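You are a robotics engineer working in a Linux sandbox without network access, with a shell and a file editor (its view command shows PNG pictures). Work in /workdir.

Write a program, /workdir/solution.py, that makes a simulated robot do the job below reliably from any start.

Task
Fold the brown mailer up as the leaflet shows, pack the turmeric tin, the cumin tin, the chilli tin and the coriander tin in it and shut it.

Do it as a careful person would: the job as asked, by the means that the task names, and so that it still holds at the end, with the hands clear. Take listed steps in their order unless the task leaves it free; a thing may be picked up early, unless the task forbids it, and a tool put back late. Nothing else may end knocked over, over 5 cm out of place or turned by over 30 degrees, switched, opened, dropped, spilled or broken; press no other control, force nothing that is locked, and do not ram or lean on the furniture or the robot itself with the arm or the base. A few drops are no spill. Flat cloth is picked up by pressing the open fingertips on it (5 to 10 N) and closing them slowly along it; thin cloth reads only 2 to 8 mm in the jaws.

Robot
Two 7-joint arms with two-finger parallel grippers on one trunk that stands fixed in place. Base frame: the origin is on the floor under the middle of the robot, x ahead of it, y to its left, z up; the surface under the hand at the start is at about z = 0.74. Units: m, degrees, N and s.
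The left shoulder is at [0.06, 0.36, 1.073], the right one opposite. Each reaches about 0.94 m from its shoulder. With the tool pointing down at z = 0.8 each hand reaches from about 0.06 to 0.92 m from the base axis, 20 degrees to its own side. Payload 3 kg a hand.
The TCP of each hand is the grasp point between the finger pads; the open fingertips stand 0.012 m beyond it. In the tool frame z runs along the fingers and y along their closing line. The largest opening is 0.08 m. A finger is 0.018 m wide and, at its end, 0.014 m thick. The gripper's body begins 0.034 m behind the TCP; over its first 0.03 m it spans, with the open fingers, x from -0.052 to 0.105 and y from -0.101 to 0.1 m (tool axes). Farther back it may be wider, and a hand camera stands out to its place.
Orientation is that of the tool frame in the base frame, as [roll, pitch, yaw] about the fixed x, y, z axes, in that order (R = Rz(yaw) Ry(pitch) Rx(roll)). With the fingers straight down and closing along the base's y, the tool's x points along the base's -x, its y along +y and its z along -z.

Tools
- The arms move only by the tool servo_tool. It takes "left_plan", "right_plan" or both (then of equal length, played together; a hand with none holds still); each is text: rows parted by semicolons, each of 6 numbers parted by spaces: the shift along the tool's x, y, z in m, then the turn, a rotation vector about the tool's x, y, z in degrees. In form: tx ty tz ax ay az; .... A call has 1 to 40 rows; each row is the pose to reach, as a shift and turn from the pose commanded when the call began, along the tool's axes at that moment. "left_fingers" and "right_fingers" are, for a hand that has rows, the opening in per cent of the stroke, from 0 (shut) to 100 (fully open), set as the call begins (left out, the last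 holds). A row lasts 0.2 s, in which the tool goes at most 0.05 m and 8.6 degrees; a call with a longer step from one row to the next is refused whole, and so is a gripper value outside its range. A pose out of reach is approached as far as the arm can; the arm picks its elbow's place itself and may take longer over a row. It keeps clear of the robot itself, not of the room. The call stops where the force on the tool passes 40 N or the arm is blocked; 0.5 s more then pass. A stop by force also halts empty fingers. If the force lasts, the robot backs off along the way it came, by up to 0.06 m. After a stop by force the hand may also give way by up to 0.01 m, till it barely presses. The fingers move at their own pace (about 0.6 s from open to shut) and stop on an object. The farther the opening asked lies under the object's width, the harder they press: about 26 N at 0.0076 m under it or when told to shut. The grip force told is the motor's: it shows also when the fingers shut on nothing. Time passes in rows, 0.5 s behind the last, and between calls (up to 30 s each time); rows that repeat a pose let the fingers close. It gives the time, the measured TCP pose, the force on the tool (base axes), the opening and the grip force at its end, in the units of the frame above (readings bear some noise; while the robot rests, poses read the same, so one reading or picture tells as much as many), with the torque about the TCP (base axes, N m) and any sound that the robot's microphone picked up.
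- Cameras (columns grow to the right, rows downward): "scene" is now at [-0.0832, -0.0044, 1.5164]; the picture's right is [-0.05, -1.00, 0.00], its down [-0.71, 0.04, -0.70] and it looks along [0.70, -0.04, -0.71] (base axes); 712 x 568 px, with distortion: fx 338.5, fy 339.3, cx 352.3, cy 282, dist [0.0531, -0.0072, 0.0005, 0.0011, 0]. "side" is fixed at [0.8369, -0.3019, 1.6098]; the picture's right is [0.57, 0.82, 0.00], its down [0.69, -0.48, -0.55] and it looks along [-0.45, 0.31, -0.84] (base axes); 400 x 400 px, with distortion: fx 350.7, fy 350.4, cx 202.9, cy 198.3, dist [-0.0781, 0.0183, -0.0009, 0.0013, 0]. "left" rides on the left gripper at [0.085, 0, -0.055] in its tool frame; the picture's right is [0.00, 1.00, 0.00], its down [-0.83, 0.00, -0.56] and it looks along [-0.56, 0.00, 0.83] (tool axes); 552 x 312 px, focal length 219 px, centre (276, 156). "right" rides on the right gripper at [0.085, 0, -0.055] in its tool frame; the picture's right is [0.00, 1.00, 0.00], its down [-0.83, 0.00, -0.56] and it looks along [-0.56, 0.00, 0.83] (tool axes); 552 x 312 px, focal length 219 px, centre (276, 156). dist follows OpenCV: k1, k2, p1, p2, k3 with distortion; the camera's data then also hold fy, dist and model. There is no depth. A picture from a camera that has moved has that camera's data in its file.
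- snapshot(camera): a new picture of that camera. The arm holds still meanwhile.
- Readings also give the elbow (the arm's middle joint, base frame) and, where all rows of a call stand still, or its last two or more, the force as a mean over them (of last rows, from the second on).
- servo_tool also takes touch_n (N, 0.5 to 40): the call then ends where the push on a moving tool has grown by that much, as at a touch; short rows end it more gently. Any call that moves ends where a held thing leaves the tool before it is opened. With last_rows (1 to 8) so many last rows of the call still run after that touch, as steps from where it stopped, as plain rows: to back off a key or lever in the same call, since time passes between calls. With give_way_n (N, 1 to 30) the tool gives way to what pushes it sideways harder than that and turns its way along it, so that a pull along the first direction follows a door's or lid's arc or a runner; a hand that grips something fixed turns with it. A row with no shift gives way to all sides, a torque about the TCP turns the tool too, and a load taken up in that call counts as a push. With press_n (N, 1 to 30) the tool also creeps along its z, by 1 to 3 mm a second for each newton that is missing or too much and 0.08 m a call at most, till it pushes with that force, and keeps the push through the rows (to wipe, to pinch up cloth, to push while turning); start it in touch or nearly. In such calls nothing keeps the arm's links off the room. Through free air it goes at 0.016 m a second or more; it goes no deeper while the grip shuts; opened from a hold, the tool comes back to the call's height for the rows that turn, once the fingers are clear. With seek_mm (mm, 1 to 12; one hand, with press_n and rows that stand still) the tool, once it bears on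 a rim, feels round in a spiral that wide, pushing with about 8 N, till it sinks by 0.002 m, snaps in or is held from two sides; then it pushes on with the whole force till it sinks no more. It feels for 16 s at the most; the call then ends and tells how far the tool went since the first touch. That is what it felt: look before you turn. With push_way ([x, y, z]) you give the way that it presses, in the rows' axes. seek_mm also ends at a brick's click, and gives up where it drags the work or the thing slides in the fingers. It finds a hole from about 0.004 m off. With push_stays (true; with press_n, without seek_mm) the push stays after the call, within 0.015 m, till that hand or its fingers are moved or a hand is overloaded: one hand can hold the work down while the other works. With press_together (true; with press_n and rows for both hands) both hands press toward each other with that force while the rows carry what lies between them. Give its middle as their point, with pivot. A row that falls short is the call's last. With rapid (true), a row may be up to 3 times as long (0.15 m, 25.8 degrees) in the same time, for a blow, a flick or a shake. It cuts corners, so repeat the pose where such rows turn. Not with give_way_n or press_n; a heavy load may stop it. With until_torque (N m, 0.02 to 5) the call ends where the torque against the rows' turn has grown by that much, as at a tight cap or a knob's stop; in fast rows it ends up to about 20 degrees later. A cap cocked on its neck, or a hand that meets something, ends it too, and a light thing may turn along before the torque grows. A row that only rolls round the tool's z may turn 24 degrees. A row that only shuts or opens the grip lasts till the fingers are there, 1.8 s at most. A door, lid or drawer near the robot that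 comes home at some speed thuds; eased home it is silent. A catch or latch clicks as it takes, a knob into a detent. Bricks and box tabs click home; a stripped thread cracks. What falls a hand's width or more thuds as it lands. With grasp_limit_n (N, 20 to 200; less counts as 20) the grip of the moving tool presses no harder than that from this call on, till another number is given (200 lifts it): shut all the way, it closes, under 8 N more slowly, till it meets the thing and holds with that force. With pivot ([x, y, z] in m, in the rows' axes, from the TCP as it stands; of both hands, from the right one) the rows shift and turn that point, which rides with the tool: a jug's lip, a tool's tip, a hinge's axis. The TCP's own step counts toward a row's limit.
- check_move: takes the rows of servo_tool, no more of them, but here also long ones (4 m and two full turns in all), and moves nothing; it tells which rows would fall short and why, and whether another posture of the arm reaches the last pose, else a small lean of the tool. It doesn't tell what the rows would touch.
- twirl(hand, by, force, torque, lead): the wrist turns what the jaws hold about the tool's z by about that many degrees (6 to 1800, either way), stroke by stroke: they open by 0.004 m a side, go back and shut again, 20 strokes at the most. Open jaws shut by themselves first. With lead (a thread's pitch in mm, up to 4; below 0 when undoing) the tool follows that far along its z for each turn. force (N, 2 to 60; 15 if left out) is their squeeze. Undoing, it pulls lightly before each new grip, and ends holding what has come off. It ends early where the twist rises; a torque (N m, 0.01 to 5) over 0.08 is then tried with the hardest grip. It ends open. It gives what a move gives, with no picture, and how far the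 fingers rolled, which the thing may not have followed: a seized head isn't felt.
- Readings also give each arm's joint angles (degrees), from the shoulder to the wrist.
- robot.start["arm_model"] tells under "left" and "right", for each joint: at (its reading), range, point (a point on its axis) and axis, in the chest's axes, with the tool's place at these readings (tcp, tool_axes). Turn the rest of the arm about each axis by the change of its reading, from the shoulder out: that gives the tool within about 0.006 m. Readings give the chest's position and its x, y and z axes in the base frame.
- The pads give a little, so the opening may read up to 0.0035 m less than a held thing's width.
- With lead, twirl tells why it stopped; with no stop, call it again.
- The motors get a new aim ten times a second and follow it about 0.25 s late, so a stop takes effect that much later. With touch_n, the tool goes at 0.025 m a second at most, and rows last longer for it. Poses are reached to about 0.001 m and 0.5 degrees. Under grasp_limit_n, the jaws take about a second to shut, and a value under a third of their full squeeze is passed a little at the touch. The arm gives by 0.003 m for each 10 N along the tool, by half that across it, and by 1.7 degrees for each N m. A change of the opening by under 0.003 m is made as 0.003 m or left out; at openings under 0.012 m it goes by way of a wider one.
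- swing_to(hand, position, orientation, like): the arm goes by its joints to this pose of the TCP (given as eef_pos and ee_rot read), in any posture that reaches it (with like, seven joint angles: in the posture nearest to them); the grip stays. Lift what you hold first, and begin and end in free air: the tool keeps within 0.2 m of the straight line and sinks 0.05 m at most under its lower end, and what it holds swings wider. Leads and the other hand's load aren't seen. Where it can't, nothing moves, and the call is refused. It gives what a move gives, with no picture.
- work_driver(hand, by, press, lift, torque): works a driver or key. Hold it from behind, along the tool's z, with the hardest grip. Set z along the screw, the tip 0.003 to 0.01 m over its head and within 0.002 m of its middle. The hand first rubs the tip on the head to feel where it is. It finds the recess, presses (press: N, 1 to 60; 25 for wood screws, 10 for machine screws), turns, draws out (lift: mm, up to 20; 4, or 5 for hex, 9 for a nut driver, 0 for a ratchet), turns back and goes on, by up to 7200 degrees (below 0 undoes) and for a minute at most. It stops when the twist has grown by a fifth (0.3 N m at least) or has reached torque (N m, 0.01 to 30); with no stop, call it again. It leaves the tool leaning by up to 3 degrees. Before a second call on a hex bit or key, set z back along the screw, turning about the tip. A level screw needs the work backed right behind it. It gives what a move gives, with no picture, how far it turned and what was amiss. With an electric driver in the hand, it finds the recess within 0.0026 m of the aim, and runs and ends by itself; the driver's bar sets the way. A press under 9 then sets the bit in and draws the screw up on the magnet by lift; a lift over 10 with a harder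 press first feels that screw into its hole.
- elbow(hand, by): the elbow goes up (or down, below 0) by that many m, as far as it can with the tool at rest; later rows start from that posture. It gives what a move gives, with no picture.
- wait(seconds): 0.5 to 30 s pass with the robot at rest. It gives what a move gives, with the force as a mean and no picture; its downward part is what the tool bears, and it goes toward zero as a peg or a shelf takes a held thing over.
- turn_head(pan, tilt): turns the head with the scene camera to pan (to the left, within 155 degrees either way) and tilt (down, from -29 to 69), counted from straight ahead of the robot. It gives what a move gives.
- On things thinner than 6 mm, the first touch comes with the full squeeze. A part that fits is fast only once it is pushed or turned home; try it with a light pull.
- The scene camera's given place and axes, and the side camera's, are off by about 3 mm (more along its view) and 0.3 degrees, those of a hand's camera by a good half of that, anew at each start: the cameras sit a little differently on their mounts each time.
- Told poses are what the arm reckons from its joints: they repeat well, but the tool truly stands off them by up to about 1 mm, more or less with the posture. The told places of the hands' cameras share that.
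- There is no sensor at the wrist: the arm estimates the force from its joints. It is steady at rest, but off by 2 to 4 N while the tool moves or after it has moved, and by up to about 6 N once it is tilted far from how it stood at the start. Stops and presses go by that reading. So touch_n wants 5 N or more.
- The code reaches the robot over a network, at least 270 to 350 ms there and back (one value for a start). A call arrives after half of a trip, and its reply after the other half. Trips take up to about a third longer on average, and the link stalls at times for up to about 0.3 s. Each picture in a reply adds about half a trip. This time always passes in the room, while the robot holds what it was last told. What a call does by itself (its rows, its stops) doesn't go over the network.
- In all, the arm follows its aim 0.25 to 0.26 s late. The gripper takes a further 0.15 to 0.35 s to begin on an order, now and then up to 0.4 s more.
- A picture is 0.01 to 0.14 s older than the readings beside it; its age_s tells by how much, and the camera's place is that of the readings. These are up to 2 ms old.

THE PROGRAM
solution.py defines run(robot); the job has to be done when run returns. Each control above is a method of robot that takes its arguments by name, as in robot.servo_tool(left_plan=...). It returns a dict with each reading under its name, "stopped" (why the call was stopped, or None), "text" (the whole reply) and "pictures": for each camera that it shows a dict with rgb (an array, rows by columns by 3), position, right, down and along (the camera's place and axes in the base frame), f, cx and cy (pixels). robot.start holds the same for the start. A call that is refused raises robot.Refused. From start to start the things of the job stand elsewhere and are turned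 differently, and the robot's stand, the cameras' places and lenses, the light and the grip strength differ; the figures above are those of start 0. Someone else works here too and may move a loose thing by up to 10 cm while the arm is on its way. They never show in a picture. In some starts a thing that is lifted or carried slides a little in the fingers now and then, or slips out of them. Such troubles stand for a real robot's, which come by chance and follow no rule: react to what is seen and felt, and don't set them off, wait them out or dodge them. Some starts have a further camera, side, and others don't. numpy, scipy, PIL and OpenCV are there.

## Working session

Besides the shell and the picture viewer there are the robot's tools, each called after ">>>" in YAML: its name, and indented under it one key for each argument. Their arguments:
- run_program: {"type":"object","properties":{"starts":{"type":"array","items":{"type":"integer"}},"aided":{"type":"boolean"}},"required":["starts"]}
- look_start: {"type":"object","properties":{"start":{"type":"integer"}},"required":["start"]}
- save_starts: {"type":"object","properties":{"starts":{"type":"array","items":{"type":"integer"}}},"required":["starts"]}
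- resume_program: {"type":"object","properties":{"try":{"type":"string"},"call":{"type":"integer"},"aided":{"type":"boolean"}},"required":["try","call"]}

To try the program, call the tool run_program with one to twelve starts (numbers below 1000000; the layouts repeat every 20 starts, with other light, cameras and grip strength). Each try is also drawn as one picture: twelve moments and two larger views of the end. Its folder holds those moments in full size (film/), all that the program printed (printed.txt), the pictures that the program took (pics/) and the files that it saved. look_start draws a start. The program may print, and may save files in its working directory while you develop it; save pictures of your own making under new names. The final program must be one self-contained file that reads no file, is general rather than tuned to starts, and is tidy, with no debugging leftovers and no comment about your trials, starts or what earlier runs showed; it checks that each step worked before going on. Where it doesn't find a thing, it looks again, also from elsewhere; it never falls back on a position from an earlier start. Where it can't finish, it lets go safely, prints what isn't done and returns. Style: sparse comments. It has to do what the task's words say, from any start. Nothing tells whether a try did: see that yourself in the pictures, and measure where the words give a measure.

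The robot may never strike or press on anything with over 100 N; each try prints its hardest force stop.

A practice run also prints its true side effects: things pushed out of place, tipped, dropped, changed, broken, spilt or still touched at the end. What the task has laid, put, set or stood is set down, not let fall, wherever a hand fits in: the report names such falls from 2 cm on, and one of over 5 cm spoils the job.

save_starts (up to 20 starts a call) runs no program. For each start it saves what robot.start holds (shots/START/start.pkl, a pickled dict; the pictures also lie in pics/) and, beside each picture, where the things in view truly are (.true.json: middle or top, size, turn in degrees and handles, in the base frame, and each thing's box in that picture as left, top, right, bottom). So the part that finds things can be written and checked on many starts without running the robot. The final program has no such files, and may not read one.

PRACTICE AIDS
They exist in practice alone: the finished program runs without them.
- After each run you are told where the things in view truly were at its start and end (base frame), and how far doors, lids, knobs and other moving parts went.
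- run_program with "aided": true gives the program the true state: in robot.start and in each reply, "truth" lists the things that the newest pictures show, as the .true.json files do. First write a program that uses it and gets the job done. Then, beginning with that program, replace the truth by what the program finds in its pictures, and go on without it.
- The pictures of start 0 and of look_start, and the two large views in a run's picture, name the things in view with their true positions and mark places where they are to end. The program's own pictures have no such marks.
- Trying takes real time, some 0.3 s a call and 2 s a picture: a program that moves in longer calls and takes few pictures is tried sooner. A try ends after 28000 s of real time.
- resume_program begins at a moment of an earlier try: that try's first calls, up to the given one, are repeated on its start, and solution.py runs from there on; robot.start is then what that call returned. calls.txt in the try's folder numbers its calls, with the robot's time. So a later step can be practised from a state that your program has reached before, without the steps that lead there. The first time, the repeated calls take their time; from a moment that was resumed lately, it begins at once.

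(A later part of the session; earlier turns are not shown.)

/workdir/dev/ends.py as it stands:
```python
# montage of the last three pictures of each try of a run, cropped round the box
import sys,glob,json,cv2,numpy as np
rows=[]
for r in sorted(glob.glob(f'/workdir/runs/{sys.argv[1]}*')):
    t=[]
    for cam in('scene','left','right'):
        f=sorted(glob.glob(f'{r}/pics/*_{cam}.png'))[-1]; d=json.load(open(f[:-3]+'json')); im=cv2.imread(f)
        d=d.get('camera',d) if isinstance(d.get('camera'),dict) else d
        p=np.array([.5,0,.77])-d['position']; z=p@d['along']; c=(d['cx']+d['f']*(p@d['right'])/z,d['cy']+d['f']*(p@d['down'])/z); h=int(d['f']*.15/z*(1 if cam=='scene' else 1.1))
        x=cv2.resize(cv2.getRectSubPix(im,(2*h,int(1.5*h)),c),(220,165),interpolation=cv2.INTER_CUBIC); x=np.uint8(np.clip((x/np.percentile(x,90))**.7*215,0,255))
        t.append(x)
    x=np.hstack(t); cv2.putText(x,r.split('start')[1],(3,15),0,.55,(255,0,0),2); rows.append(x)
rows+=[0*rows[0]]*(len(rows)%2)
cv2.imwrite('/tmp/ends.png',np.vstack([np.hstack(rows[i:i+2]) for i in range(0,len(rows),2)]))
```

>>> run_program:
  starts: [1002,2004,3005,4007,5008,6010,7011,8013,9015,10019]

```text
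start 1002: the program ran to its end; ended at 1065 s after 506 calls; force stops 0; side effects: none; picture: runs/079_start1002/film.png
truly, at the start (base frame, m): brown mailer middle [0.437, -0.029, 0.741], turned -69.0 degrees; turmeric tin middle [0.637, 0.194, 0.753], turned -175.0 degrees; brown mailer inside top [0.441, -0.028, 0.743], turned -69.0 degrees; cumin tin middle [0.678, 0.317, 0.753], turned -153.0 degrees; chilli tin middle [0.443, -0.312, 0.753], turned -141.0 degrees; coriander tin middle [0.567, -0.273, 0.753], turned 99.0 degrees; brown mailer left lid wing middle [0.553, 0.123, 0.741], turned to 0.0 degrees (shut 90.0, open 0.0); brown mailer left back ear middle [0.472, 0.105, 0.741], turned to 0.0 degrees (shut 90.0, open 0.0); brown mailer tuck flap middle [0.66, 0.054, 0.741], turned to -0.0 degrees (shut 90.0, open 0.0); brown mailer lid middle [0.588, 0.028, 0.741], turned to -0.0 degrees (shut 90.0, open 0.0); brown mailer right inner wall middle [0.501, -0.2, 0.741], turned to 0.0 degrees (shut 90.0, open 0.0); leaflet middle [0.779, -0.023, 0.887], turned -91.0 degrees; brown mailer right wall top middle [0.491, -0.171, 0.741], turned to 0.0 degrees (shut 90.0, open 0.0); brown mailer back wall middle [0.514, -0.001, 0.741], turned to -0.0 degrees (shut 90.0, open 0.0); brown mailer right back ear middle [0.552, -0.107, 0.741], turned to 0.0 degrees (shut 90.0, open 0.0); brown mailer right outer wall middle [0.48, -0.143, 0.741], turned to -0.0 degrees (shut 90.0, open 0.0)
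truly, at the end (base frame, m): brown mailer middle [0.503, 0.002, 0.741], turned -88.0 degrees; turmeric tin middle [0.484, 0.032, 0.756], turned -143.0 degrees; brown mailer inside top [0.507, 0.002, 0.743], turned -88.0 degrees; cumin tin middle [0.528, 0.035, 0.756], turned -144.0 degrees; chilli tin middle [0.486, -0.028, 0.756], turned -169.0 degrees; coriander tin middle [0.53, -0.026, 0.756], turned 58.0 degrees; brown mailer left wall top middle [0.5, 0.092, 0.797], turned to 90.3 degrees (shut 90.0, open 0.0); brown mailer right wall top middle [0.506, -0.088, 0.797], turned to 90.3 degrees (shut 90.0, open 0.0); brown mailer left outer wall middle [0.5, 0.096, 0.769], turned to 89.5 degrees (shut 90.0, open 0.0); brown mailer left back ear middle [0.53, 0.093, 0.767], turned to 89.5 degrees (shut 90.0, open 0.0); brown mailer right outer wall middle [0.506, -0.091, 0.769], turned to 89.5 degrees (shut 90.0, open 0.0); brown mailer left lid wing middle [0.5, 0.084, 0.776], turned to 89.3 degrees (shut 90.0, open 0.0); brown mailer left inner wall middle [0.5, 0.088, 0.769], turned to 89.0 degrees (shut 90.0, open 0.0); brown mailer right back ear middle [0.536, -0.087, 0.767], turned to 89.5 degrees (shut 90.0, open 0.0); brown mailer left front ear middle [0.469, 0.091, 0.768], turned to 89.5 degrees (shut 90.0, open 0.0); brown mailer right lid wing middle [0.506, -0.08, 0.776], turned to 88.8 degrees (shut 90.0, open 0.0)
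truly, parts that move: brown mailer left lid wing turns from 90 (shut) to 0 (open) degrees: 0 at the start, 0 to 172 on the way, 89.3 at the end; brown mailer left back ear turns from 90 (shut) to 0 (open) degrees: 0 at the start, -4.2 to 124.7 on the way, 89.5 at the end; brown mailer tuck flap turns from 90 (shut) to 0 (open) degrees: -0 at the start, -1.3 to 112.2 on the way, 90.1 at the end; brown mailer lid turns from 90 (shut) to 0 (open) degrees: -0 at the start, -0.7 to 89.4 on the way, 89.4 at the end; brown mailer right inner wall turns from 90 (shut) to 0 (open) degrees: 0 at the start, 0 to 109.5 on the way, 88.9 at the end; brown mailer right wall top turns from 90 (shut) to 0 (open) degrees: 0 at the start, 0 to 97 on the way, 90.3 at the end; brown mailer back wall turns from 90 (shut) to 0 (open) degrees: -0 at the start, -0 to 91.4 on the way, 91.2 at the end; brown mailer right back ear turns from 90 (shut) to 0 (open) degrees: 0 at the start, -1.2 to 126.7 on the way, 89.5 at the end

start 2004: the program ran to its end; ended at 1161 s after 552 calls; force stops 2, the hardest at 40 N; side effects: none; picture: runs/079_start2004/film.png
truly, at the start (base frame, m): brown mailer middle [0.402, 0.088, 0.741], turned -113.0 degrees; turmeric tin middle [0.572, 0.368, 0.753], turned -122.0 degrees; brown mailer inside top [0.406, 0.086, 0.743], turned -113.0 degrees; cumin tin middle [0.619, 0.251, 0.753], turned -28.0 degrees; chilli tin middle [0.557, -0.293, 0.753], turned 26.0 degrees; coriander tin middle [0.582, -0.162, 0.753], turned 177.0 degrees; brown mailer left inner wall middle [0.475, 0.255, 0.741], turned to 0.0 degrees (shut 90.0, open 0.0); brown mailer left wall top middle [0.463, 0.227, 0.741], turned to 0.0 degrees (shut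 90.0, open 0.0); brown mailer left outer wall middle [0.45, 0.199, 0.741], turned to -0.0 degrees (shut 90.0, open 0.0); brown mailer left front ear middle [0.374, 0.224, 0.741], turned to -0.0 degrees (shut 90.0, open 0.0); brown mailer left back ear middle [0.521, 0.16, 0.741], turned to 0.0 degrees (shut 90.0, open 0.0); brown mailer right lid wing middle [0.511, -0.07, 0.741], turned to 0.0 degrees (shut 90.0, open 0.0); brown mailer tuck flap middle [0.621, -0.007, 0.741], turned to -0.0 degrees (shut 90.0, open 0.0); leaflet middle [0.781, 0.02, 0.887], turned -90.0 degrees; brown mailer left lid wing middle [0.592, 0.117, 0.741], turned to 0.0 degrees (shut 90.0, open 0.0); brown mailer right back ear middle [0.431, -0.048, 0.741], turned to 0.0 degrees (shut 90.0, open 0.0)
truly, at the end (base frame, m): brown mailer middle [0.516, 0.006, 0.741], turned -88.0 degrees; turmeric tin middle [0.495, 0.037, 0.756], turned -90.0 degrees; brown mailer inside top [0.52, 0.006, 0.743], turned -88.0 degrees; cumin tin middle [0.541, 0.04, 0.756], turned 13.0 degrees; chilli tin middle [0.497, -0.025, 0.756], turned -2.0 degrees; coriander tin middle [0.543, -0.021, 0.756], turned 126.0 degrees; brown mailer left wall top middle [0.513, 0.096, 0.796], turned to 91.1 degrees (shut 90.0, open 0.0); brown mailer right wall top middle [0.519, -0.084, 0.797], turned to 90.5 degrees (shut 90.0, open 0.0); brown mailer left outer wall middle [0.512, 0.099, 0.769], turned to 89.5 degrees (shut 90.0, open 0.0); brown mailer left back ear middle [0.542, 0.097, 0.767], turned to 89.5 degrees (shut 90.0, open 0.0); brown mailer left inner wall middle [0.513, 0.092, 0.769], turned to 88.2 degrees (shut 90.0, open 0.0); brown mailer left lid wing middle [0.513, 0.088, 0.775], turned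 to 88.8 degrees (shut 90.0, open 0.0); brown mailer left front ear middle [0.482, 0.095, 0.768], turned to 89.5 degrees (shut 90.0, open 0.0); brown mailer right outer wall middle [0.519, -0.088, 0.769], turned to 89.5 degrees (shut 90.0, open 0.0); brown mailer right front ear middle [0.488, -0.085, 0.768], turned to 89.5 degrees (shut 90.0, open 0.0); brown mailer right inner wall middle [0.519, -0.08, 0.769], turned to 88.8 degrees (shut 90.0, open 0.0)
truly, parts that move: brown mailer left inner wall turns from 90 (shut) to 0 (open) degrees: 0 at the start, 0 to 104.9 on the way, 88.2 at the end; brown mailer left wall top turns from 90 (shut) to 0 (open) degrees: 0 at the start, -0.1 to 98.5 on the way, 91.1 at the end; brown mailer left outer wall turns from 90 (shut) to 0 (open) degrees: -0 at the start, -0.2 to 90.5 on the way, 89.5 at the end; brown mailer left front ear turns from 90 (shut) to 0 (open) degrees: -0 at the start, -17.9 to 159.2 on the way, 89.5 at the end; brown mailer left back ear turns from 90 (shut) to 0 (open) degrees: 0 at the start, -3.6 to 125.2 on the way, 89.5 at the end; brown mailer right lid wing turns from 90 (shut) to 0 (open) degrees: 0 at the start, 0 to 164.3 on the way, 88.8 at the end; brown mailer tuck flap turns from 90 (shut) to 0 (open) degrees: -0 at the start, -1.8 to 110.6 on the way, 88.7 at the end; brown mailer left lid wing turns from 90 (shut) to 0 (open) degrees: 0 at the start, 0 to 172 on the way, 88.8 at the end
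Starting again on shutting the lid: stopped in row 26 (right hand): the force on the tool passed its limit at 40 N (the readings are from after the stop); the commanded pose is now the measured one
Starting again on shutting the lid: stopped in row 27 (right hand): the force on the tool passed its limit at 40 N (the readings are from after the stop); the commanded pose is now the measured one

start 3005: the program ran to its end; ended at 1095 s after 519 calls; force stops 0; side effects: none; picture: runs/079_start3005/film.png
truly, at the start (base frame, m): brown mailer middle [0.503, -0.003, 0.741], turned -68.0 degrees; turmeric tin middle [0.523, 0.265, 0.753], turned -58.0 degrees; brown mailer inside top [0.507, -0.001, 0.743], turned -68.0 degrees; cumin tin middle [0.729, 0.2, 0.753], turned -92.0 degrees; chilli tin middle [0.509, -0.302, 0.753], turned -46.0 degrees; coriander tin middle [0.701, -0.25, 0.753], turned 69.0 degrees; brown mailer left lid wing middle [0.616, 0.152, 0.741], turned to 0.0 degrees (shut 90.0, open 0.0); brown mailer left back ear middle [0.536, 0.132, 0.741], turned to 0.0 degrees (shut 90.0, open 0.0); brown mailer lid middle [0.653, 0.057, 0.741], turned to -0.0 degrees (shut 90.0, open 0.0); brown mailer tuck flap middle [0.724, 0.085, 0.741], turned to -0.0 degrees (shut 90.0, open 0.0); brown mailer right front ear middle [0.471, -0.138, 0.741], turned to -0.0 degrees (shut 90.0, open 0.0); brown mailer right wall top middle [0.56, -0.144, 0.741], turned to 0.0 degrees (shut 90.0, open 0.0); brown mailer right inner wall middle [0.571, -0.172, 0.741], turned to 0.0 degrees (shut 90.0, open 0.0); brown mailer right outer wall middle [0.548, -0.115, 0.741], turned to -0.0 degrees (shut 90.0, open 0.0); brown mailer back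 wall middle [0.579, 0.028, 0.741], turned to -0.0 degrees (shut 90.0, open 0.0); leaflet middle [0.831, -0.03, 0.887], turned -90.0 degrees
truly, at the end (base frame, m): brown mailer middle [0.508, 0.005, 0.741], turned -87.0 degrees; turmeric tin middle [0.488, 0.035, 0.756], turned -25.0 degrees; brown mailer inside top [0.512, 0.005, 0.743], turned -87.0 degrees; cumin tin middle [0.532, 0.038, 0.756], turned -53.0 degrees; chilli tin middle [0.49, -0.025, 0.756], turned -73.0 degrees; coriander tin middle [0.535, -0.024, 0.756], turned 36.0 degrees; brown mailer left wall top middle [0.504, 0.095, 0.796], turned to 90.6 degrees (shut 90.0, open 0.0); brown mailer right wall top middle [0.512, -0.085, 0.796], turned to 90.9 degrees (shut 90.0, open 0.0); brown mailer left outer wall middle [0.503, 0.098, 0.769], turned to 89.5 degrees (shut 90.0, open 0.0); brown mailer left back ear middle [0.533, 0.096, 0.767], turned to 89.5 degrees (shut 90.0, open 0.0); brown mailer left inner wall middle [0.504, 0.091, 0.769], turned to 88.7 degrees (shut 90.0, open 0.0); brown mailer left lid wing middle [0.504, 0.086, 0.776], turned to 94.0 degrees (shut 90.0, open 0.0); brown mailer right outer wall middle [0.512, -0.088, 0.769], turned to 89.5 degrees (shut 90.0, open 0.0); brown mailer left front ear middle [0.473, 0.094, 0.768], turned to 89.5 degrees (shut 90.0, open 0.0); brown mailer right front ear middle [0.481, -0.086, 0.768], turned to 89.5 degrees (shut 90.0, open 0.0); brown mailer right lid wing middle [0.511, -0.077, 0.776], turned to 88.8 degrees (shut 90.0, open 0.0)
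truly, parts that move: brown mailer left lid wing turns from 90 (shut) to 0 (open) degrees: 0 at the start, 0 to 172 on the way, 94 at the end; brown mailer left back ear turns from 90 (shut) to 0 (open) degrees: 0 at the start, -4.1 to 124.5 on the way, 89.5 at the end; brown mailer lid turns from 90 (shut) to 0 (open) degrees: -0 at the start, -0.1 to 89.2 on the way, 89.2 at the end; brown mailer tuck flap turns from 90 (shut) to 0 (open) degrees: -0 at the start, -1.7 to 111.1 on the way, 90.4 at the end; brown mailer right front ear turns from 90 (shut) to 0 (open) degrees: -0 at the start, -19.3 to 159.4 on the way, 89.5 at the end; brown mailer right wall top turns from 90 (shut) to 0 (open) degrees: 0 at the start, 0 to 92.6 on the way, 90.9 at the end; brown mailer right inner wall turns from 90 (shut) to 0 (open) degrees: 0 at the start, 0 to 111.7 on the way, 88.4 at the end; brown mailer right outer wall turns from 90 (shut) to 0 (open) degrees: -0 at the start, -0 to 90.5 on the way, 89.5 at the end

start 4007: the program ran to its end; ended at 1119 s after 546 calls; force stops 0; side effects: none; picture: runs/079_start4007/film.png
truly, at the start (base frame, m): brown mailer middle [0.484, 0.061, 0.741], turned -93.0 degrees; turmeric tin middle [0.588, 0.27, 0.753], turned -65.0 degrees; brown mailer inside top [0.488, 0.061, 0.743], turned -93.0 degrees; cumin tin middle [0.7, 0.245, 0.753], turned -164.0 degrees; chilli tin middle [0.582, -0.232, 0.753], turned -159.0 degrees; coriander tin middle [0.658, -0.208, 0.753], turned 52.0 degrees; brown mailer left inner wall middle [0.493, 0.243, 0.741], turned to 0.0 degrees (shut 90.0, open 0.0); brown mailer left wall top middle [0.492, 0.213, 0.741], turned to 0.0 degrees (shut 90.0, open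 0.0); brown mailer left back ear middle [0.57, 0.17, 0.741], turned to 0.0 degrees (shut 90.0, open 0.0); brown mailer right lid wing middle [0.64, -0.049, 0.741], turned to 0.0 degrees (shut 90.0, open 0.0); brown mailer left outer wall middle [0.49, 0.182, 0.741], turned to -0.0 degrees (shut 90.0, open 0.0); brown mailer right back ear middle [0.558, -0.056, 0.741], turned to 0.0 degrees (shut 90.0, open 0.0); brown mailer left lid wing middle [0.651, 0.154, 0.741], turned to 0.0 degrees (shut 90.0, open 0.0); brown mailer right inner wall middle [0.474, -0.121, 0.741], turned to 0.0 degrees (shut 90.0, open 0.0); brown mailer right wall top middle [0.476, -0.091, 0.741], turned to 0.0 degrees (shut 90.0, open 0.0); leaflet middle [0.831, 0.02, 0.887], turned -90.0 degrees
truly, at the end (base frame, m): brown mailer middle [0.505, 0.003, 0.741], turned -88.0 degrees; turmeric tin middle [0.486, 0.033, 0.756], turned -32.0 degrees; brown mailer inside top [0.509, 0.003, 0.743], turned -88.0 degrees; cumin tin middle [0.53, 0.035, 0.756], turned -122.0 degrees; chilli tin middle [0.488, -0.027, 0.756], turned 156.0 degrees; coriander tin middle [0.531, -0.025, 0.756], turned 13.0 degrees; brown mailer left wall top middle [0.503, 0.093, 0.797], turned to 90.3 degrees (shut 90.0, open 0.0); brown mailer right wall top middle [0.508, -0.087, 0.796], turned to 91.0 degrees (shut 90.0, open 0.0); brown mailer left outer wall middle [0.503, 0.097, 0.769], turned to 89.5 degrees (shut 90.0, open 0.0); brown mailer left back ear middle [0.532, 0.094, 0.767], turned to 89.5 degrees (shut 90.0, open 0.0); brown mailer right outer wall middle [0.508, -0.09, 0.769], turned to 89.5 degrees (shut 90.0, open 0.0); brown mailer left inner wall middle [0.503, 0.089, 0.769], turned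 to 89.0 degrees (shut 90.0, open 0.0); brown mailer left lid wing middle [0.503, 0.084, 0.776], turned to 92.6 degrees (shut 90.0, open 0.0); brown mailer left front ear middle [0.472, 0.092, 0.768], turned to 89.5 degrees (shut 90.0, open 0.0); brown mailer right back ear middle [0.538, -0.086, 0.767], turned to 89.5 degrees (shut 90.0, open 0.0); brown mailer right lid wing middle [0.508, -0.079, 0.776], turned to 88.8 degrees (shut 90.0, open 0.0)
truly, parts that move: brown mailer left inner wall turns from 90 (shut) to 0 (open) degrees: 0 at the start, 0 to 108.5 on the way, 89 at the end; brown mailer left wall top turns from 90 (shut) to 0 (open) degrees: 0 at the start, -0.1 to 99.2 on the way, 90.3 at the end; brown mailer left back ear turns from 90 (shut) to 0 (open) degrees: 0 at the start, -3.9 to 126.1 on the way, 89.5 at the end; brown mailer right lid wing turns from 90 (shut) to 0 (open) degrees: 0 at the start, 0 to 164.6 on the way, 88.8 at the end; brown mailer left outer wall turns from 90 (shut) to 0 (open) degrees: -0 at the start, -0.5 to 90.5 on the way, 89.5 at the end; brown mailer right back ear turns from 90 (shut) to 0 (open) degrees: 0 at the start, -1.2 to 125 on the way, 89.5 at the end; brown mailer left lid wing turns from 90 (shut) to 0 (open) degrees: 0 at the start, 0 to 172 on the way, 92.6 at the end; brown mailer right inner wall turns from 90 (shut) to 0 (open) degrees: 0 at the start, 0 to 110.8 on the way, 88.3 at the end

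start 5008: the program ran to its end; ended at 1127 s after 531 calls; force stops 0; side effects: none; picture: runs/079_start5008/film.png
truly, at the start (base frame, m): brown mailer middle [0.36, -0.059, 0.741], turned -74.0 degrees; turmeric tin middle [0.498, 0.279, 0.753], turned 157.0 degrees; brown mailer inside top [0.363, -0.058, 0.743], turned -74.0 degrees; cumin tin middle [0.472, 0.191, 0.753], turned 104.0 degrees; chilli tin middle [0.506, -0.215, 0.753], turned -12.0 degrees; coriander tin middle [0.645, -0.335, 0.753], turned -128.0 degrees; leaflet middle [0.735, -0.015, 0.887], turned -89.0 degrees; brown mailer right inner wall middle [0.409, -0.235, 0.741], turned to 0.0 degrees (shut 90.0, open 0.0); brown mailer left lid wing middle [0.488, 0.083, 0.741], turned to 0.0 degrees (shut 90.0, open 0.0); brown mailer tuck flap middle [0.589, 0.005, 0.741], turned to -0.0 degrees (shut 90.0, open 0.0); brown mailer right back ear middle [0.467, -0.147, 0.741], turned to 0.0 degrees (shut 90.0, open 0.0); brown mailer right wall top middle [0.4, -0.206, 0.741], turned to 0.0 degrees (shut 90.0, open 0.0); brown mailer right lid wing middle [0.543, -0.114, 0.741], turned to 0.0 degrees (shut 90.0, open 0.0); brown mailer right outer wall middle [0.392, -0.176, 0.741], turned to -0.0 degrees (shut 90.0, open 0.0); brown mailer lid middle [0.515, -0.016, 0.741], turned to -0.0 degrees (shut 90.0, open 0.0); leaflet middle [0.881, 0.265, 0.885], turned 90.0 degrees
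truly, at the end (base frame, m): brown mailer middle [0.49, 0.0, 0.741], turned -88.0 degrees; turmeric tin middle [0.516, 0.031, 0.756], turned -144.0 degrees; brown mailer inside top [0.494, 0.0, 0.743], turned -88.0 degrees; cumin tin middle [0.472, 0.029, 0.756], turned 137.0 degrees; chilli tin middle [0.472, -0.03, 0.756], turned -53.0 degrees; coriander tin middle [0.517, -0.027, 0.756], turned -144.0 degrees; brown mailer right wall top middle [0.494, -0.091, 0.796], turned to 90.8 degrees (shut 90.0, open 0.0); brown mailer left wall top middle [0.487, 0.09, 0.796], turned to 90.6 degrees (shut 90.0, open 0.0); brown mailer right outer wall middle [0.494, -0.094, 0.769], turned to 89.5 degrees (shut 90.0, open 0.0); brown mailer left outer wall middle [0.487, 0.093, 0.769], turned to 89.5 degrees (shut 90.0, open 0.0); brown mailer left back ear middle [0.517, 0.091, 0.767], turned to 89.5 degrees (shut 90.0, open 0.0); brown mailer right back ear middle [0.524, -0.089, 0.767], turned to 89.5 degrees (shut 90.0, open 0.0); brown mailer right lid wing middle [0.493, -0.083, 0.776], turned to 88.8 degrees (shut 90.0, open 0.0); brown mailer right inner wall middle [0.494, -0.087, 0.769], turned to 88.4 degrees (shut 90.0, open 0.0); brown mailer left lid wing middle [0.487, 0.082, 0.776], turned to 88.8 degrees (shut 90.0, open 0.0); brown mailer left inner wall middle [0.487, 0.086, 0.769], turned to 88.6 degrees (shut 90.0, open 0.0)
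truly, parts that move: brown mailer right inner wall turns from 90 (shut) to 0 (open) degrees: 0 at the start, 0 to 111 on the way, 88.4 at the end; brown mailer left lid wing turns from 90 (shut) to 0 (open) degrees: 0 at the start, 0 to 172 on the way, 88.8 at the end; brown mailer tuck flap turns from 90 (shut) to 0 (open) degrees: -0 at the start, -0.7 to 109.9 on the way, 90.7 at the end; brown mailer right back ear turns from 90 (shut) to 0 (open) degrees: 0 at the start, -1.2 to 125.1 on the way, 89.5 at the end; brown mailer right wall top turns from 90 (shut) to 0 (open) degrees: 0 at the start, 0 to 92.6 on the way, 90.8 at the end; brown mailer right lid wing turns from 90 (shut) to 0 (open) degrees: 0 at the start, -1 to 162.8 on the way, 88.8 at the end; brown mailer right outer wall turns from 90 (shut) to 0 (open) degrees: -0 at the start, -0 to 90.5 on the way, 89.5 at the end; brown mailer lid turns from 90 (shut) to 0 (open) degrees: -0 at the start, -1.4 to 88.8 on the way, 88.8 at the end

start 6010: the program ran to its end; ended at 1096 s after 531 calls; force stops 0; side effects: none; picture: runs/079_start6010/film.png
truly, at the start (base frame, m): brown mailer middle [0.447, -0.077, 0.741], turned -100.0 degrees; turmeric tin middle [0.622, 0.212, 0.753], turned 113.0 degrees; brown mailer inside top [0.451, -0.078, 0.743], turned -100.0 degrees; cumin tin middle [0.631, 0.131, 0.753], turned -14.0 degrees; chilli tin middle [0.653, -0.272, 0.753], turned -138.0 degrees; coriander tin middle [0.449, -0.352, 0.753], turned 64.0 degrees; leaflet middle [0.78, -0.044, 0.887], turned -89.0 degrees; brown mailer left lid wing middle [0.624, -0.004, 0.741], turned to 0.0 degrees (shut 90.0, open 0.0); brown mailer left back ear middle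 [0.545, 0.021, 0.741], turned to 0.0 degrees (shut 90.0, open 0.0); brown mailer left inner wall middle [0.478, 0.102, 0.741], turned to 0.0 degrees (shut 90.0, open 0.0); brown mailer right lid wing middle [0.59, -0.205, 0.741], turned to 0.0 degrees (shut 90.0, open 0.0); brown mailer left wall top middle [0.473, 0.072, 0.741], turned to 0.0 degrees (shut 90.0, open 0.0); brown mailer right back ear middle [0.507, -0.203, 0.741], turned to 0.0 degrees (shut 90.0, open 0.0); leaflet middle [0.931, 0.265, 0.885], turned 90.0 degrees; brown mailer right inner wall middle [0.416, -0.257, 0.741], turned to 0.0 degrees (shut 90.0, open 0.0); brown mailer left outer wall middle [0.468, 0.042, 0.741], turned to -0.0 degrees (shut 90.0, open 0.0)
truly, at the end (base frame, m): brown mailer middle [0.509, 0.001, 0.741], turned -87.0 degrees; turmeric tin middle [0.489, 0.03, 0.756], turned 147.0 degrees; brown mailer inside top [0.513, 0.001, 0.743], turned -87.0 degrees; cumin tin middle [0.533, 0.031, 0.756], turned 38.0 degrees; chilli tin middle [0.536, -0.025, 0.756], turned 173.0 degrees; coriander tin middle [0.493, -0.03, 0.756], turned 37.0 degrees; brown mailer left wall top middle [0.504, 0.091, 0.797], turned to 90.3 degrees (shut 90.0, open 0.0); brown mailer right wall top middle [0.515, -0.089, 0.797], turned to 90.3 degrees (shut 90.0, open 0.0); brown mailer left outer wall middle [0.504, 0.095, 0.769], turned to 89.5 degrees (shut 90.0, open 0.0); brown mailer right outer wall middle [0.515, -0.092, 0.769], turned to 89.5 degrees (shut 90.0, open 0.0); brown mailer left back ear middle [0.534, 0.093, 0.767], turned to 89.5 degrees (shut 90.0, open 0.0); brown mailer left lid wing middle [0.505, 0.084, 0.776], turned to 88.8 degrees (shut 90.0, open 0.0); brown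 mailer left inner wall middle [0.504, 0.088, 0.769], turned to 88.9 degrees (shut 90.0, open 0.0); brown mailer right front ear middle [0.484, -0.09, 0.768], turned to 89.5 degrees (shut 90.0, open 0.0); brown mailer right lid wing middle [0.514, -0.081, 0.776], turned to 88.8 degrees (shut 90.0, open 0.0); brown mailer right inner wall middle [0.514, -0.085, 0.769], turned to 89.0 degrees (shut 90.0, open 0.0)
truly, parts that move: brown mailer left lid wing turns from 90 (shut) to 0 (open) degrees: 0 at the start, 0 to 172 on the way, 88.8 at the end; brown mailer left back ear turns from 90 (shut) to 0 (open) degrees: 0 at the start, -4 to 124.6 on the way, 89.5 at the end; brown mailer left inner wall turns from 90 (shut) to 0 (open) degrees: 0 at the start, 0 to 104.4 on the way, 88.9 at the end; brown mailer right lid wing turns from 90 (shut) to 0 (open) degrees: 0 at the start, 0 to 165.9 on the way, 88.8 at the end; brown mailer left wall top turns from 90 (shut) to 0 (open) degrees: 0 at the start, -0.1 to 98.8 on the way, 90.3 at the end; brown mailer right back ear turns from 90 (shut) to 0 (open) degrees: 0 at the start, -1.2 to 125.1 on the way, 89.5 at the end; brown mailer right inner wall turns from 90 (shut) to 0 (open) degrees: 0 at the start, 0 to 110 on the way, 89 at the end; brown mailer left outer wall turns from 90 (shut) to 0 (open) degrees: -0 at the start, -0.5 to 90.5 on the way, 89.5 at the end

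start 7011: the program ran to its end; ended at 1071 s after 509 calls; force stops 0; side effects: none; picture: runs/079_start7011/film.png
truly, at the start (base frame, m): brown mailer middle [0.473, -0.011, 0.741], turned -60.0 degrees; turmeric tin middle [0.737, 0.305, 0.753], turned -41.0 degrees; brown mailer inside top [0.477, -0.009, 0.743], turned -60.0 degrees; cumin tin middle [0.549, 0.295, 0.753], turned 20.0 degrees; chilli tin middle [0.649, -0.249, 0.753], turned -123.0 degrees; coriander tin middle [0.805, -0.264, 0.753], turned 152.0 degrees; brown mailer right inner wall middle [0.566, -0.168, 0.741], turned to 0.0 degrees (shut 90.0, open 0.0); brown mailer right wall top middle [0.55, -0.142, 0.741], turned to 0.0 degrees (shut 90.0, open 0.0); brown mailer right front ear middle [0.462, -0.149, 0.741], turned to -0.0 degrees (shut 90.0, open 0.0); brown mailer right outer wall middle [0.535, -0.115, 0.741], turned to -0.0 degrees (shut 90.0, open 0.0); brown mailer right back ear middle [0.6, -0.068, 0.741], turned to 0.0 degrees (shut 90.0, open 0.0); brown mailer front wall middle [0.403, -0.052, 0.741], turned to 0.0 degrees (shut 90.0, open 0.0); brown mailer back wall middle [0.544, 0.031, 0.741], turned to -0.0 degrees (shut 90.0, open 0.0); brown mailer right lid wing middle [0.665, -0.016, 0.741], turned to 0.0 degrees (shut 90.0, open 0.0); brown mailer left back ear middle [0.485, 0.128, 0.741], turned to 0.0 degrees (shut 90.0, open 0.0); brown mailer left lid wing middle [0.561, 0.159, 0.741], turned to 0.0 degrees (shut 90.0, open 0.0)
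truly, at the end (base frame, m): brown mailer middle [0.505, 0.005, 0.741], turned -87.0 degrees; turmeric tin middle [0.527, 0.038, 0.756], turned -30.0 degrees; brown mailer inside top [0.509, 0.005, 0.743], turned -87.0 degrees; cumin tin middle [0.483, 0.034, 0.756], turned 54.0 degrees; chilli tin middle [0.485, -0.027, 0.756], turned -149.0 degrees; coriander tin middle [0.531, -0.025, 0.756], turned 104.0 degrees; brown mailer left wall top middle [0.501, 0.095, 0.796], turned to 90.9 degrees (shut 90.0, open 0.0); brown mailer right wall top middle [0.51, -0.085, 0.797], turned to 90.3 degrees (shut 90.0, open 0.0); brown mailer left outer wall middle [0.501, 0.098, 0.769], turned to 89.5 degrees (shut 90.0, open 0.0); brown mailer left back ear middle [0.53, 0.097, 0.767], turned to 89.5 degrees (shut 90.0, open 0.0); brown mailer left inner wall middle [0.501, 0.091, 0.769], turned to 88.4 degrees (shut 90.0, open 0.0); brown mailer left lid wing middle [0.501, 0.087, 0.775], turned to 91.0 degrees (shut 90.0, open 0.0); brown mailer right outer wall middle [0.51, -0.088, 0.769], turned to 89.5 degrees (shut 90.0, open 0.0); brown mailer left front ear middle [0.47, 0.093, 0.768], turned to 89.5 degrees (shut 90.0, open 0.0); brown mailer right front ear middle [0.48, -0.087, 0.768], turned to 89.5 degrees (shut 90.0, open 0.0); brown mailer right inner wall middle [0.51, -0.081, 0.769], turned to 89.0 degrees (shut 90.0, open 0.0)
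truly, parts that move: brown mailer right inner wall turns from 90 (shut) to 0 (open) degrees: 0 at the start, 0 to 111.4 on the way, 89 at the end; brown mailer right wall top turns from 90 (shut) to 0 (open) degrees: 0 at the start, 0 to 93 on the way, 90.3 at the end; brown mailer right front ear turns from 90 (shut) to 0 (open) degrees: -0 at the start, -14.3 to 159.5 on the way, 89.5 at the end; brown mailer right outer wall turns from 90 (shut) to 0 (open) degrees: -0 at the start, -0 to 90.5 on the way, 89.5 at the end; brown mailer right back ear turns from 90 (shut) to 0 (open) degrees: 0 at the start, -1.3 to 125.8 on the way, 89.5 at the end; brown mailer front wall turns from 90 (shut) to 0 (open) degrees: 0 at the start, 0 to 141.6 on the way, 89.1 at the end; brown mailer back wall turns from 90 (shut) to 0 (open) degrees: -0 at the start, -0 to 91.5 on the way, 91.3 at the end; brown mailer right lid wing turns from 90 (shut) to 0 (open) degrees: 0 at the start, -0.9 to 163.9 on the way, 88.8 at the end

start 8013: the program ran to its end; ended at 1095 s after 518 calls; force stops 0; side effects: none; picture: runs/079_start8013/film.png
truly, at the start (base frame, m): brown mailer middle [0.426, -0.087, 0.741], turned -125.0 degrees; turmeric tin middle [0.568, 0.143, 0.753], turned -4.0 degrees; brown mailer inside top [0.429, -0.089, 0.743], turned -125.0 degrees; cumin tin middle [0.67, 0.136, 0.753], turned -57.0 degrees; chilli tin middle [0.516, -0.339, 0.753], turned 29.0 degrees; coriander tin middle [0.674, -0.277, 0.753], turned 81.0 degrees; brown mailer right lid wing middle [0.499, -0.264, 0.741], turned to 0.0 degrees (shut 90.0, open 0.0); brown mailer right back ear middle [0.425, -0.226, 0.741], turned to 0.0 degrees (shut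 90.0, open 0.0); brown mailer tuck flap middle [0.619, -0.225, 0.741], turned to -0.0 degrees (shut 90.0, open 0.0); brown mailer lid middle [0.557, -0.18, 0.741], turned to -0.0 degrees (shut 90.0, open 0.0); leaflet middle [0.779, -0.019, 0.887], turned -91.0 degrees; brown mailer left inner wall middle [0.532, 0.062, 0.741], turned to 0.0 degrees (shut 90.0, open 0.0); brown mailer right inner wall middle [0.32, -0.235, 0.741], turned to 0.0 degrees (shut 90.0, open 0.0); brown mailer right wall top middle [0.338, -0.21, 0.741], turned to 0.0 degrees (shut 90.0, open 0.0); brown mailer back wall middle [0.492, -0.134, 0.741], turned to -0.0 degrees (shut 90.0, open 0.0); brown mailer left wall top middle [0.514, 0.037, 0.741], turned to 0.0 degrees (shut 90.0, open 0.0)
truly, at the end (base frame, m): brown mailer middle [0.507, 0.004, 0.741], turned -88.0 degrees; turmeric tin middle [0.486, 0.032, 0.756], turned 28.0 degrees; brown mailer inside top [0.511, 0.004, 0.743], turned -88.0 degrees; cumin tin middle [0.531, 0.035, 0.756], turned -9.0 degrees; chilli tin middle [0.49, -0.028, 0.756], turned -1.0 degrees; coriander tin middle [0.533, -0.025, 0.756], turned 62.0 degrees; brown mailer left wall top middle [0.504, 0.094, 0.796], turned to 90.5 degrees (shut 90.0, open 0.0); brown mailer right wall top middle [0.511, -0.086, 0.797], turned to 90.1 degrees (shut 90.0, open 0.0); brown mailer left outer wall middle [0.504, 0.097, 0.769], turned to 89.5 degrees (shut 90.0, open 0.0); brown mailer left back ear middle [0.534, 0.095, 0.767], turned to 89.5 degrees (shut 90.0, open 0.0); brown mailer left inner wall middle [0.504, 0.09, 0.769], turned to 88.7 degrees (shut 90.0, open 0.0); brown mailer left lid wing middle [0.504, 0.085, 0.776], turned to 92.7 degrees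 (shut 90.0, open 0.0); brown mailer right outer wall middle [0.511, -0.09, 0.769], turned to 89.5 degrees (shut 90.0, open 0.0); brown mailer left front ear middle [0.473, 0.093, 0.768], turned to 89.5 degrees (shut 90.0, open 0.0); brown mailer right back ear middle [0.541, -0.085, 0.767], turned to 89.5 degrees (shut 90.0, open 0.0); brown mailer right front ear middle [0.48, -0.087, 0.768], turned to 89.5 degrees (shut 90.0, open 0.0)
truly, parts that move: brown mailer right lid wing turns from 90 (shut) to 0 (open) degrees: 0 at the start, -0.1 to 163.9 on the way, 88.8 at the end; brown mailer right back ear turns from 90 (shut) to 0 (open) degrees: 0 at the start, -1.2 to 127.3 on the way, 89.5 at the end; brown mailer tuck flap turns from 90 (shut) to 0 (open) degrees: -0 at the start, -1.5 to 110.4 on the way, 89.7 at the end; brown mailer lid turns from 90 (shut) to 0 (open) degrees: -0 at the start, -0.8 to 89.8 on the way, 89.8 at the end; brown mailer left inner wall turns from 90 (shut) to 0 (open) degrees: 0 at the start, 0 to 104.7 on the way, 88.7 at the end; brown mailer right inner wall turns from 90 (shut) to 0 (open) degrees: 0 at the start, 0 to 110.8 on the way, 89.2 at the end; brown mailer right wall top turns from 90 (shut) to 0 (open) degrees: 0 at the start, 0 to 97.5 on the way, 90.1 at the end; brown mailer back wall turns from 90 (shut) to 0 (open) degrees: -0 at the start, -0 to 91.4 on the way, 91.2 at the end

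start 9015: the program ran to its end; ended at 1118 s after 517 calls; force stops 0; side effects: none; picture: runs/079_start9015/film.png
truly, at the start (base frame, m): brown mailer middle [0.424, 0.042, 0.741], turned -82.0 degrees; turmeric tin middle [0.655, 0.269, 0.753], turned -169.0 degrees; brown mailer inside top [0.428, 0.043, 0.743], turned -82.0 degrees; cumin tin middle [0.573, 0.291, 0.753], turned 130.0 degrees; chilli tin middle [0.648, -0.103, 0.753], turned -71.0 degrees; coriander tin middle [0.599, -0.198, 0.753], turned 24.0 degrees; leaflet middle [0.785, -0.057, 0.887], turned -90.0 degrees; brown mailer right lid wing middle [0.598, -0.036, 0.741], turned to 0.0 degrees (shut 90.0, open 0.0); brown mailer right back ear middle [0.519, -0.059, 0.741], turned to 0.0 degrees (shut 90.0, open 0.0); brown mailer right inner wall middle [0.449, -0.138, 0.741], turned to 0.0 degrees (shut 90.0, open 0.0); brown mailer right wall top middle [0.445, -0.108, 0.741], turned to 0.0 degrees (shut 90.0, open 0.0); brown mailer left lid wing middle [0.57, 0.166, 0.741], turned to 0.0 degrees (shut 90.0, open 0.0); brown mailer left back ear middle [0.487, 0.166, 0.741], turned to 0.0 degrees (shut 90.0, open 0.0); brown mailer right outer wall middle [0.44, -0.078, 0.741], turned to -0.0 degrees (shut 90.0, open 0.0); brown mailer left inner wall middle [0.398, 0.223, 0.741], turned to 0.0 degrees (shut 90.0, open 0.0); leaflet middle [0.932, -0.225, 0.885], turned 90.0 degrees
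truly, at the end (base frame, m): brown mailer middle [0.507, 0.001, 0.741], turned -88.0 degrees; turmeric tin middle [0.53, 0.032, 0.756], turned -121.0 degrees; brown mailer inside top [0.511, 0.001, 0.743], turned -88.0 degrees; cumin tin middle [0.484, 0.03, 0.756], turned 164.0 degrees; chilli tin middle [0.533, -0.025, 0.756], turned -121.0 degrees; coriander tin middle [0.487, -0.03, 0.756], turned -4.0 degrees; brown mailer left wall top middle [0.503, 0.091, 0.796], turned to 90.5 degrees (shut 90.0, open 0.0); brown mailer right wall top middle [0.511, -0.089, 0.797], turned to 90.0 degrees (shut 90.0, open 0.0); brown mailer left outer wall middle [0.503, 0.095, 0.769], turned to 89.5 degrees (shut 90.0, open 0.0); brown mailer right outer wall middle [0.511, -0.092, 0.769], turned to 89.5 degrees (shut 90.0, open 0.0); brown mailer left back ear middle [0.533, 0.092, 0.767], turned to 89.5 degrees (shut 90.0, open 0.0); brown mailer left inner wall middle [0.504, 0.087, 0.769], turned to 88.7 degrees (shut 90.0, open 0.0); brown mailer left lid wing middle [0.504, 0.083, 0.776], turned to 89.6 degrees (shut 90.0, open 0.0); brown mailer right front ear middle [0.48, -0.09, 0.768], turned to 89.5 degrees (shut 90.0, open 0.0); brown mailer right lid wing middle [0.511, -0.081, 0.776], turned to 88.8 degrees (shut 90.0, open 0.0); brown mailer right inner wall middle [0.511, -0.085, 0.77], turned to 89.2 degrees (shut 90.0, open 0.0)
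truly, parts that move: brown mailer right lid wing turns from 90 (shut) to 0 (open) degrees: 0 at the start, 0 to 164.4 on the way, 88.8 at the end; brown mailer right back ear turns from 90 (shut) to 0 (open) degrees: 0 at the start, -1.3 to 126.2 on the way, 89.5 at the end; brown mailer right inner wall turns from 90 (shut) to 0 (open) degrees: 0 at the start, 0 to 110.6 on the way, 89.2 at the end; brown mailer right wall top turns from 90 (shut) to 0 (open) degrees: 0 at the start, 0 to 96.2 on the way, 90 at the end; brown mailer left lid wing turns from 90 (shut) to 0 (open) degrees: 0 at the start, 0 to 172 on the way, 89.6 at the end; brown mailer left back ear turns from 90 (shut) to 0 (open) degrees: 0 at the start, -3.8 to 126.1 on the way, 89.5 at the end; brown mailer right outer wall turns from 90 (shut) to 0 (open) degrees: -0 at the start, -0 to 90.5 on the way, 89.5 at the end; brown mailer left inner wall turns from 90 (shut) to 0 (open) degrees: 0 at the start, 0 to 104.8 on the way, 88.7 at the end

start 10019: the program ran to its end; ended at 1042 s after 501 calls; force stops 0; side effects: none; picture: runs/079_start10019/film.png
truly, at the start (base frame, m): brown mailer middle [0.416, -0.037, 0.741], turned -126.0 degrees; turmeric tin middle [0.387, 0.164, 0.753], turned 139.0 degrees; brown mailer inside top [0.419, -0.039, 0.743], turned -126.0 degrees; cumin tin middle [0.578, 0.22, 0.753], turned 170.0 degrees; chilli tin middle [0.685, -0.366, 0.753], turned 124.0 degrees; coriander tin middle [0.529, -0.316, 0.753], turned -81.0 degrees; brown mailer right lid wing middle [0.486, -0.215, 0.741], turned to 0.0 degrees (shut 90.0, open 0.0); brown mailer right back ear middle [0.413, -0.176, 0.741], turned to 0.0 degrees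 (shut 90.0, open 0.0); brown mailer lid middle [0.546, -0.133, 0.741], turned to -0.0 degrees (shut 90.0, open 0.0); brown mailer tuck flap middle [0.607, -0.178, 0.741], turned to -0.0 degrees (shut 90.0, open 0.0); brown mailer left inner wall middle [0.524, 0.11, 0.741], turned to 0.0 degrees (shut 90.0, open 0.0); brown mailer left wall top middle [0.506, 0.085, 0.741], turned to 0.0 degrees (shut 90.0, open 0.0); brown mailer back wall middle [0.481, -0.085, 0.741], turned to -0.0 degrees (shut 90.0, open 0.0); brown mailer left outer wall middle [0.487, 0.061, 0.741], turned to -0.0 degrees (shut 90.0, open 0.0); brown mailer right outer wall middle [0.344, -0.134, 0.741], turned to -0.0 degrees (shut 90.0, open 0.0); brown mailer left back ear middle [0.547, 0.007, 0.741], turned to 0.0 degrees (shut 90.0, open 0.0)
truly, at the end (base frame, m): brown mailer middle [0.507, 0.004, 0.741], turned -88.0 degrees; turmeric tin middle [0.485, 0.033, 0.756], turned 172.0 degrees; brown mailer inside top [0.511, 0.004, 0.743], turned -88.0 degrees; cumin tin middle [0.531, 0.036, 0.756], turned -143.0 degrees; chilli tin middle [0.489, -0.027, 0.756], turned 112.0 degrees; coriander tin middle [0.533, -0.024, 0.756], turned -144.0 degrees; brown mailer left wall top middle [0.504, 0.094, 0.797], turned to 90.5 degrees (shut 90.0, open 0.0); brown mailer right wall top middle [0.511, -0.086, 0.797], turned to 90.0 degrees (shut 90.0, open 0.0); brown mailer left outer wall middle [0.503, 0.098, 0.769], turned to 89.5 degrees (shut 90.0, open 0.0); brown mailer left back ear middle [0.533, 0.096, 0.767], turned to 89.5 degrees (shut 90.0, open 0.0); brown mailer left inner wall middle [0.504, 0.091, 0.769], turned to 88.8 degrees (shut 90.0, open 0.0); brown mailer left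 lid wing middle [0.504, 0.086, 0.775], turned to 90.2 degrees (shut 90.0, open 0.0); brown mailer right outer wall middle [0.512, -0.089, 0.769], turned to 89.5 degrees (shut 90.0, open 0.0); brown mailer left front ear middle [0.473, 0.093, 0.768], turned to 89.5 degrees (shut 90.0, open 0.0); brown mailer right front ear middle [0.481, -0.087, 0.768], turned to 89.5 degrees (shut 90.0, open 0.0); brown mailer right inner wall middle [0.511, -0.082, 0.77], turned to 89.3 degrees (shut 90.0, open 0.0)
truly, parts that move: brown mailer right lid wing turns from 90 (shut) to 0 (open) degrees: 0 at the start, 0 to 164 on the way, 88.8 at the end; brown mailer right back ear turns from 90 (shut) to 0 (open) degrees: 0 at the start, -1.2 to 126.3 on the way, 89.5 at the end; brown mailer lid turns from 90 (shut) to 0 (open) degrees: -0 at the start, -0.5 to 90 on the way, 90 at the end; brown mailer tuck flap turns from 90 (shut) to 0 (open) degrees: -0 at the start, -1.5 to 109.1 on the way, 89.6 at the end; brown mailer left inner wall turns from 90 (shut) to 0 (open) degrees: 0 at the start, 0 to 108.8 on the way, 88.8 at the end; brown mailer left wall top turns from 90 (shut) to 0 (open) degrees: 0 at the start, -0.1 to 98.7 on the way, 90.5 at the end; brown mailer back wall turns from 90 (shut) to 0 (open) degrees: -0 at the start, -0 to 91.2 on the way, 91.2 at the end; brown mailer left outer wall turns from 90 (shut) to 0 (open) degrees: -0 at the start, -0.5 to 90.5 on the way, 89.5 at the end
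```

```bash
cd /workdir && cmp solution.py dev/final_v1.py && echo same
python3 dev/ends.py 079; tail -75 runs/079_start2004/calls.txt | awk '{printf "%s:%s:%s ",$1,$2,substr($4,1,3)}'; ls runs/079_start2004/pics | grep png | tail -16 | tr '\n' ' '
```

```text
same
478:956.4:ser 479:958.2:ser 480:959.4:ser 481:961.4:ser 482:963.8:ser 483:968.9:ser 484:970.5:ser 485:973.1:ser 486:974.7:ser 487:979.0:ser 488:981.0:ser 489:981.3:sna 490:981.9:sna 491:982.4:sna 492:987.6:ser 493:989.0:ser 494:992.9:ser 495:998.1:ser 496:1002.2:ser 497:1004.2:ser 498:1007.2:ser 499:1010.2:ser 500:1010.6:sna 501:1011.1:sna 502:1011.6:sna 503:1016.4:ser 504:1022.4:ser 505:1024.2:ser 506:1027.4:ser 507:1030.3:ser 508:1032.3:ser 509:1036.4:ser 510:1039.4:ser 511:1041.0:ser 512:1042.6:ser 513:1044.4:swi 514:1044.7:sna 515:1045.2:sna 516:1045.8:sna 517:1052.2:ser 518:1053.6:ser 519:1057.5:ser 520:1061.3:ser 521:1067.4:ser 522:1069.5:ser 523:1072.9:ser 524:1075.9:ser 525:1078.0:ser 526:1082.1:ser 527:1085.1:ser 528:1086.7:ser 529:1088.4:ser 530:1090.0:swi 531:1091.5:swi 532:1091.8:sna 533:1092.3:sna 534:1092.8:sna 535:1099.1:ser 536:1100.6:ser 537:1104.5:ser 538:1108.2:ser 539:1114.5:ser 540:1116.7:ser 541:1119.5:ser 542:1140.4:wai 543:1142.6:ser 544:1143.8:ser 545:1145.1:ser 546:1148.3:ser 547:1150.7:swi 548:1153.8:ser 549:1159.6:wai 550:1159.9:sna 551:1160.4:sna 552:1161.0:sna 507_right.png 523_scene.png 524_left.png 525_right.png 534_scene.png 535_left.png 536_right.png 548_scene.png 549_left.png 550_right.png 566_scene.png 567_left.png 568_right.png 585_scene.png 586_left.png 587_right.png 
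```

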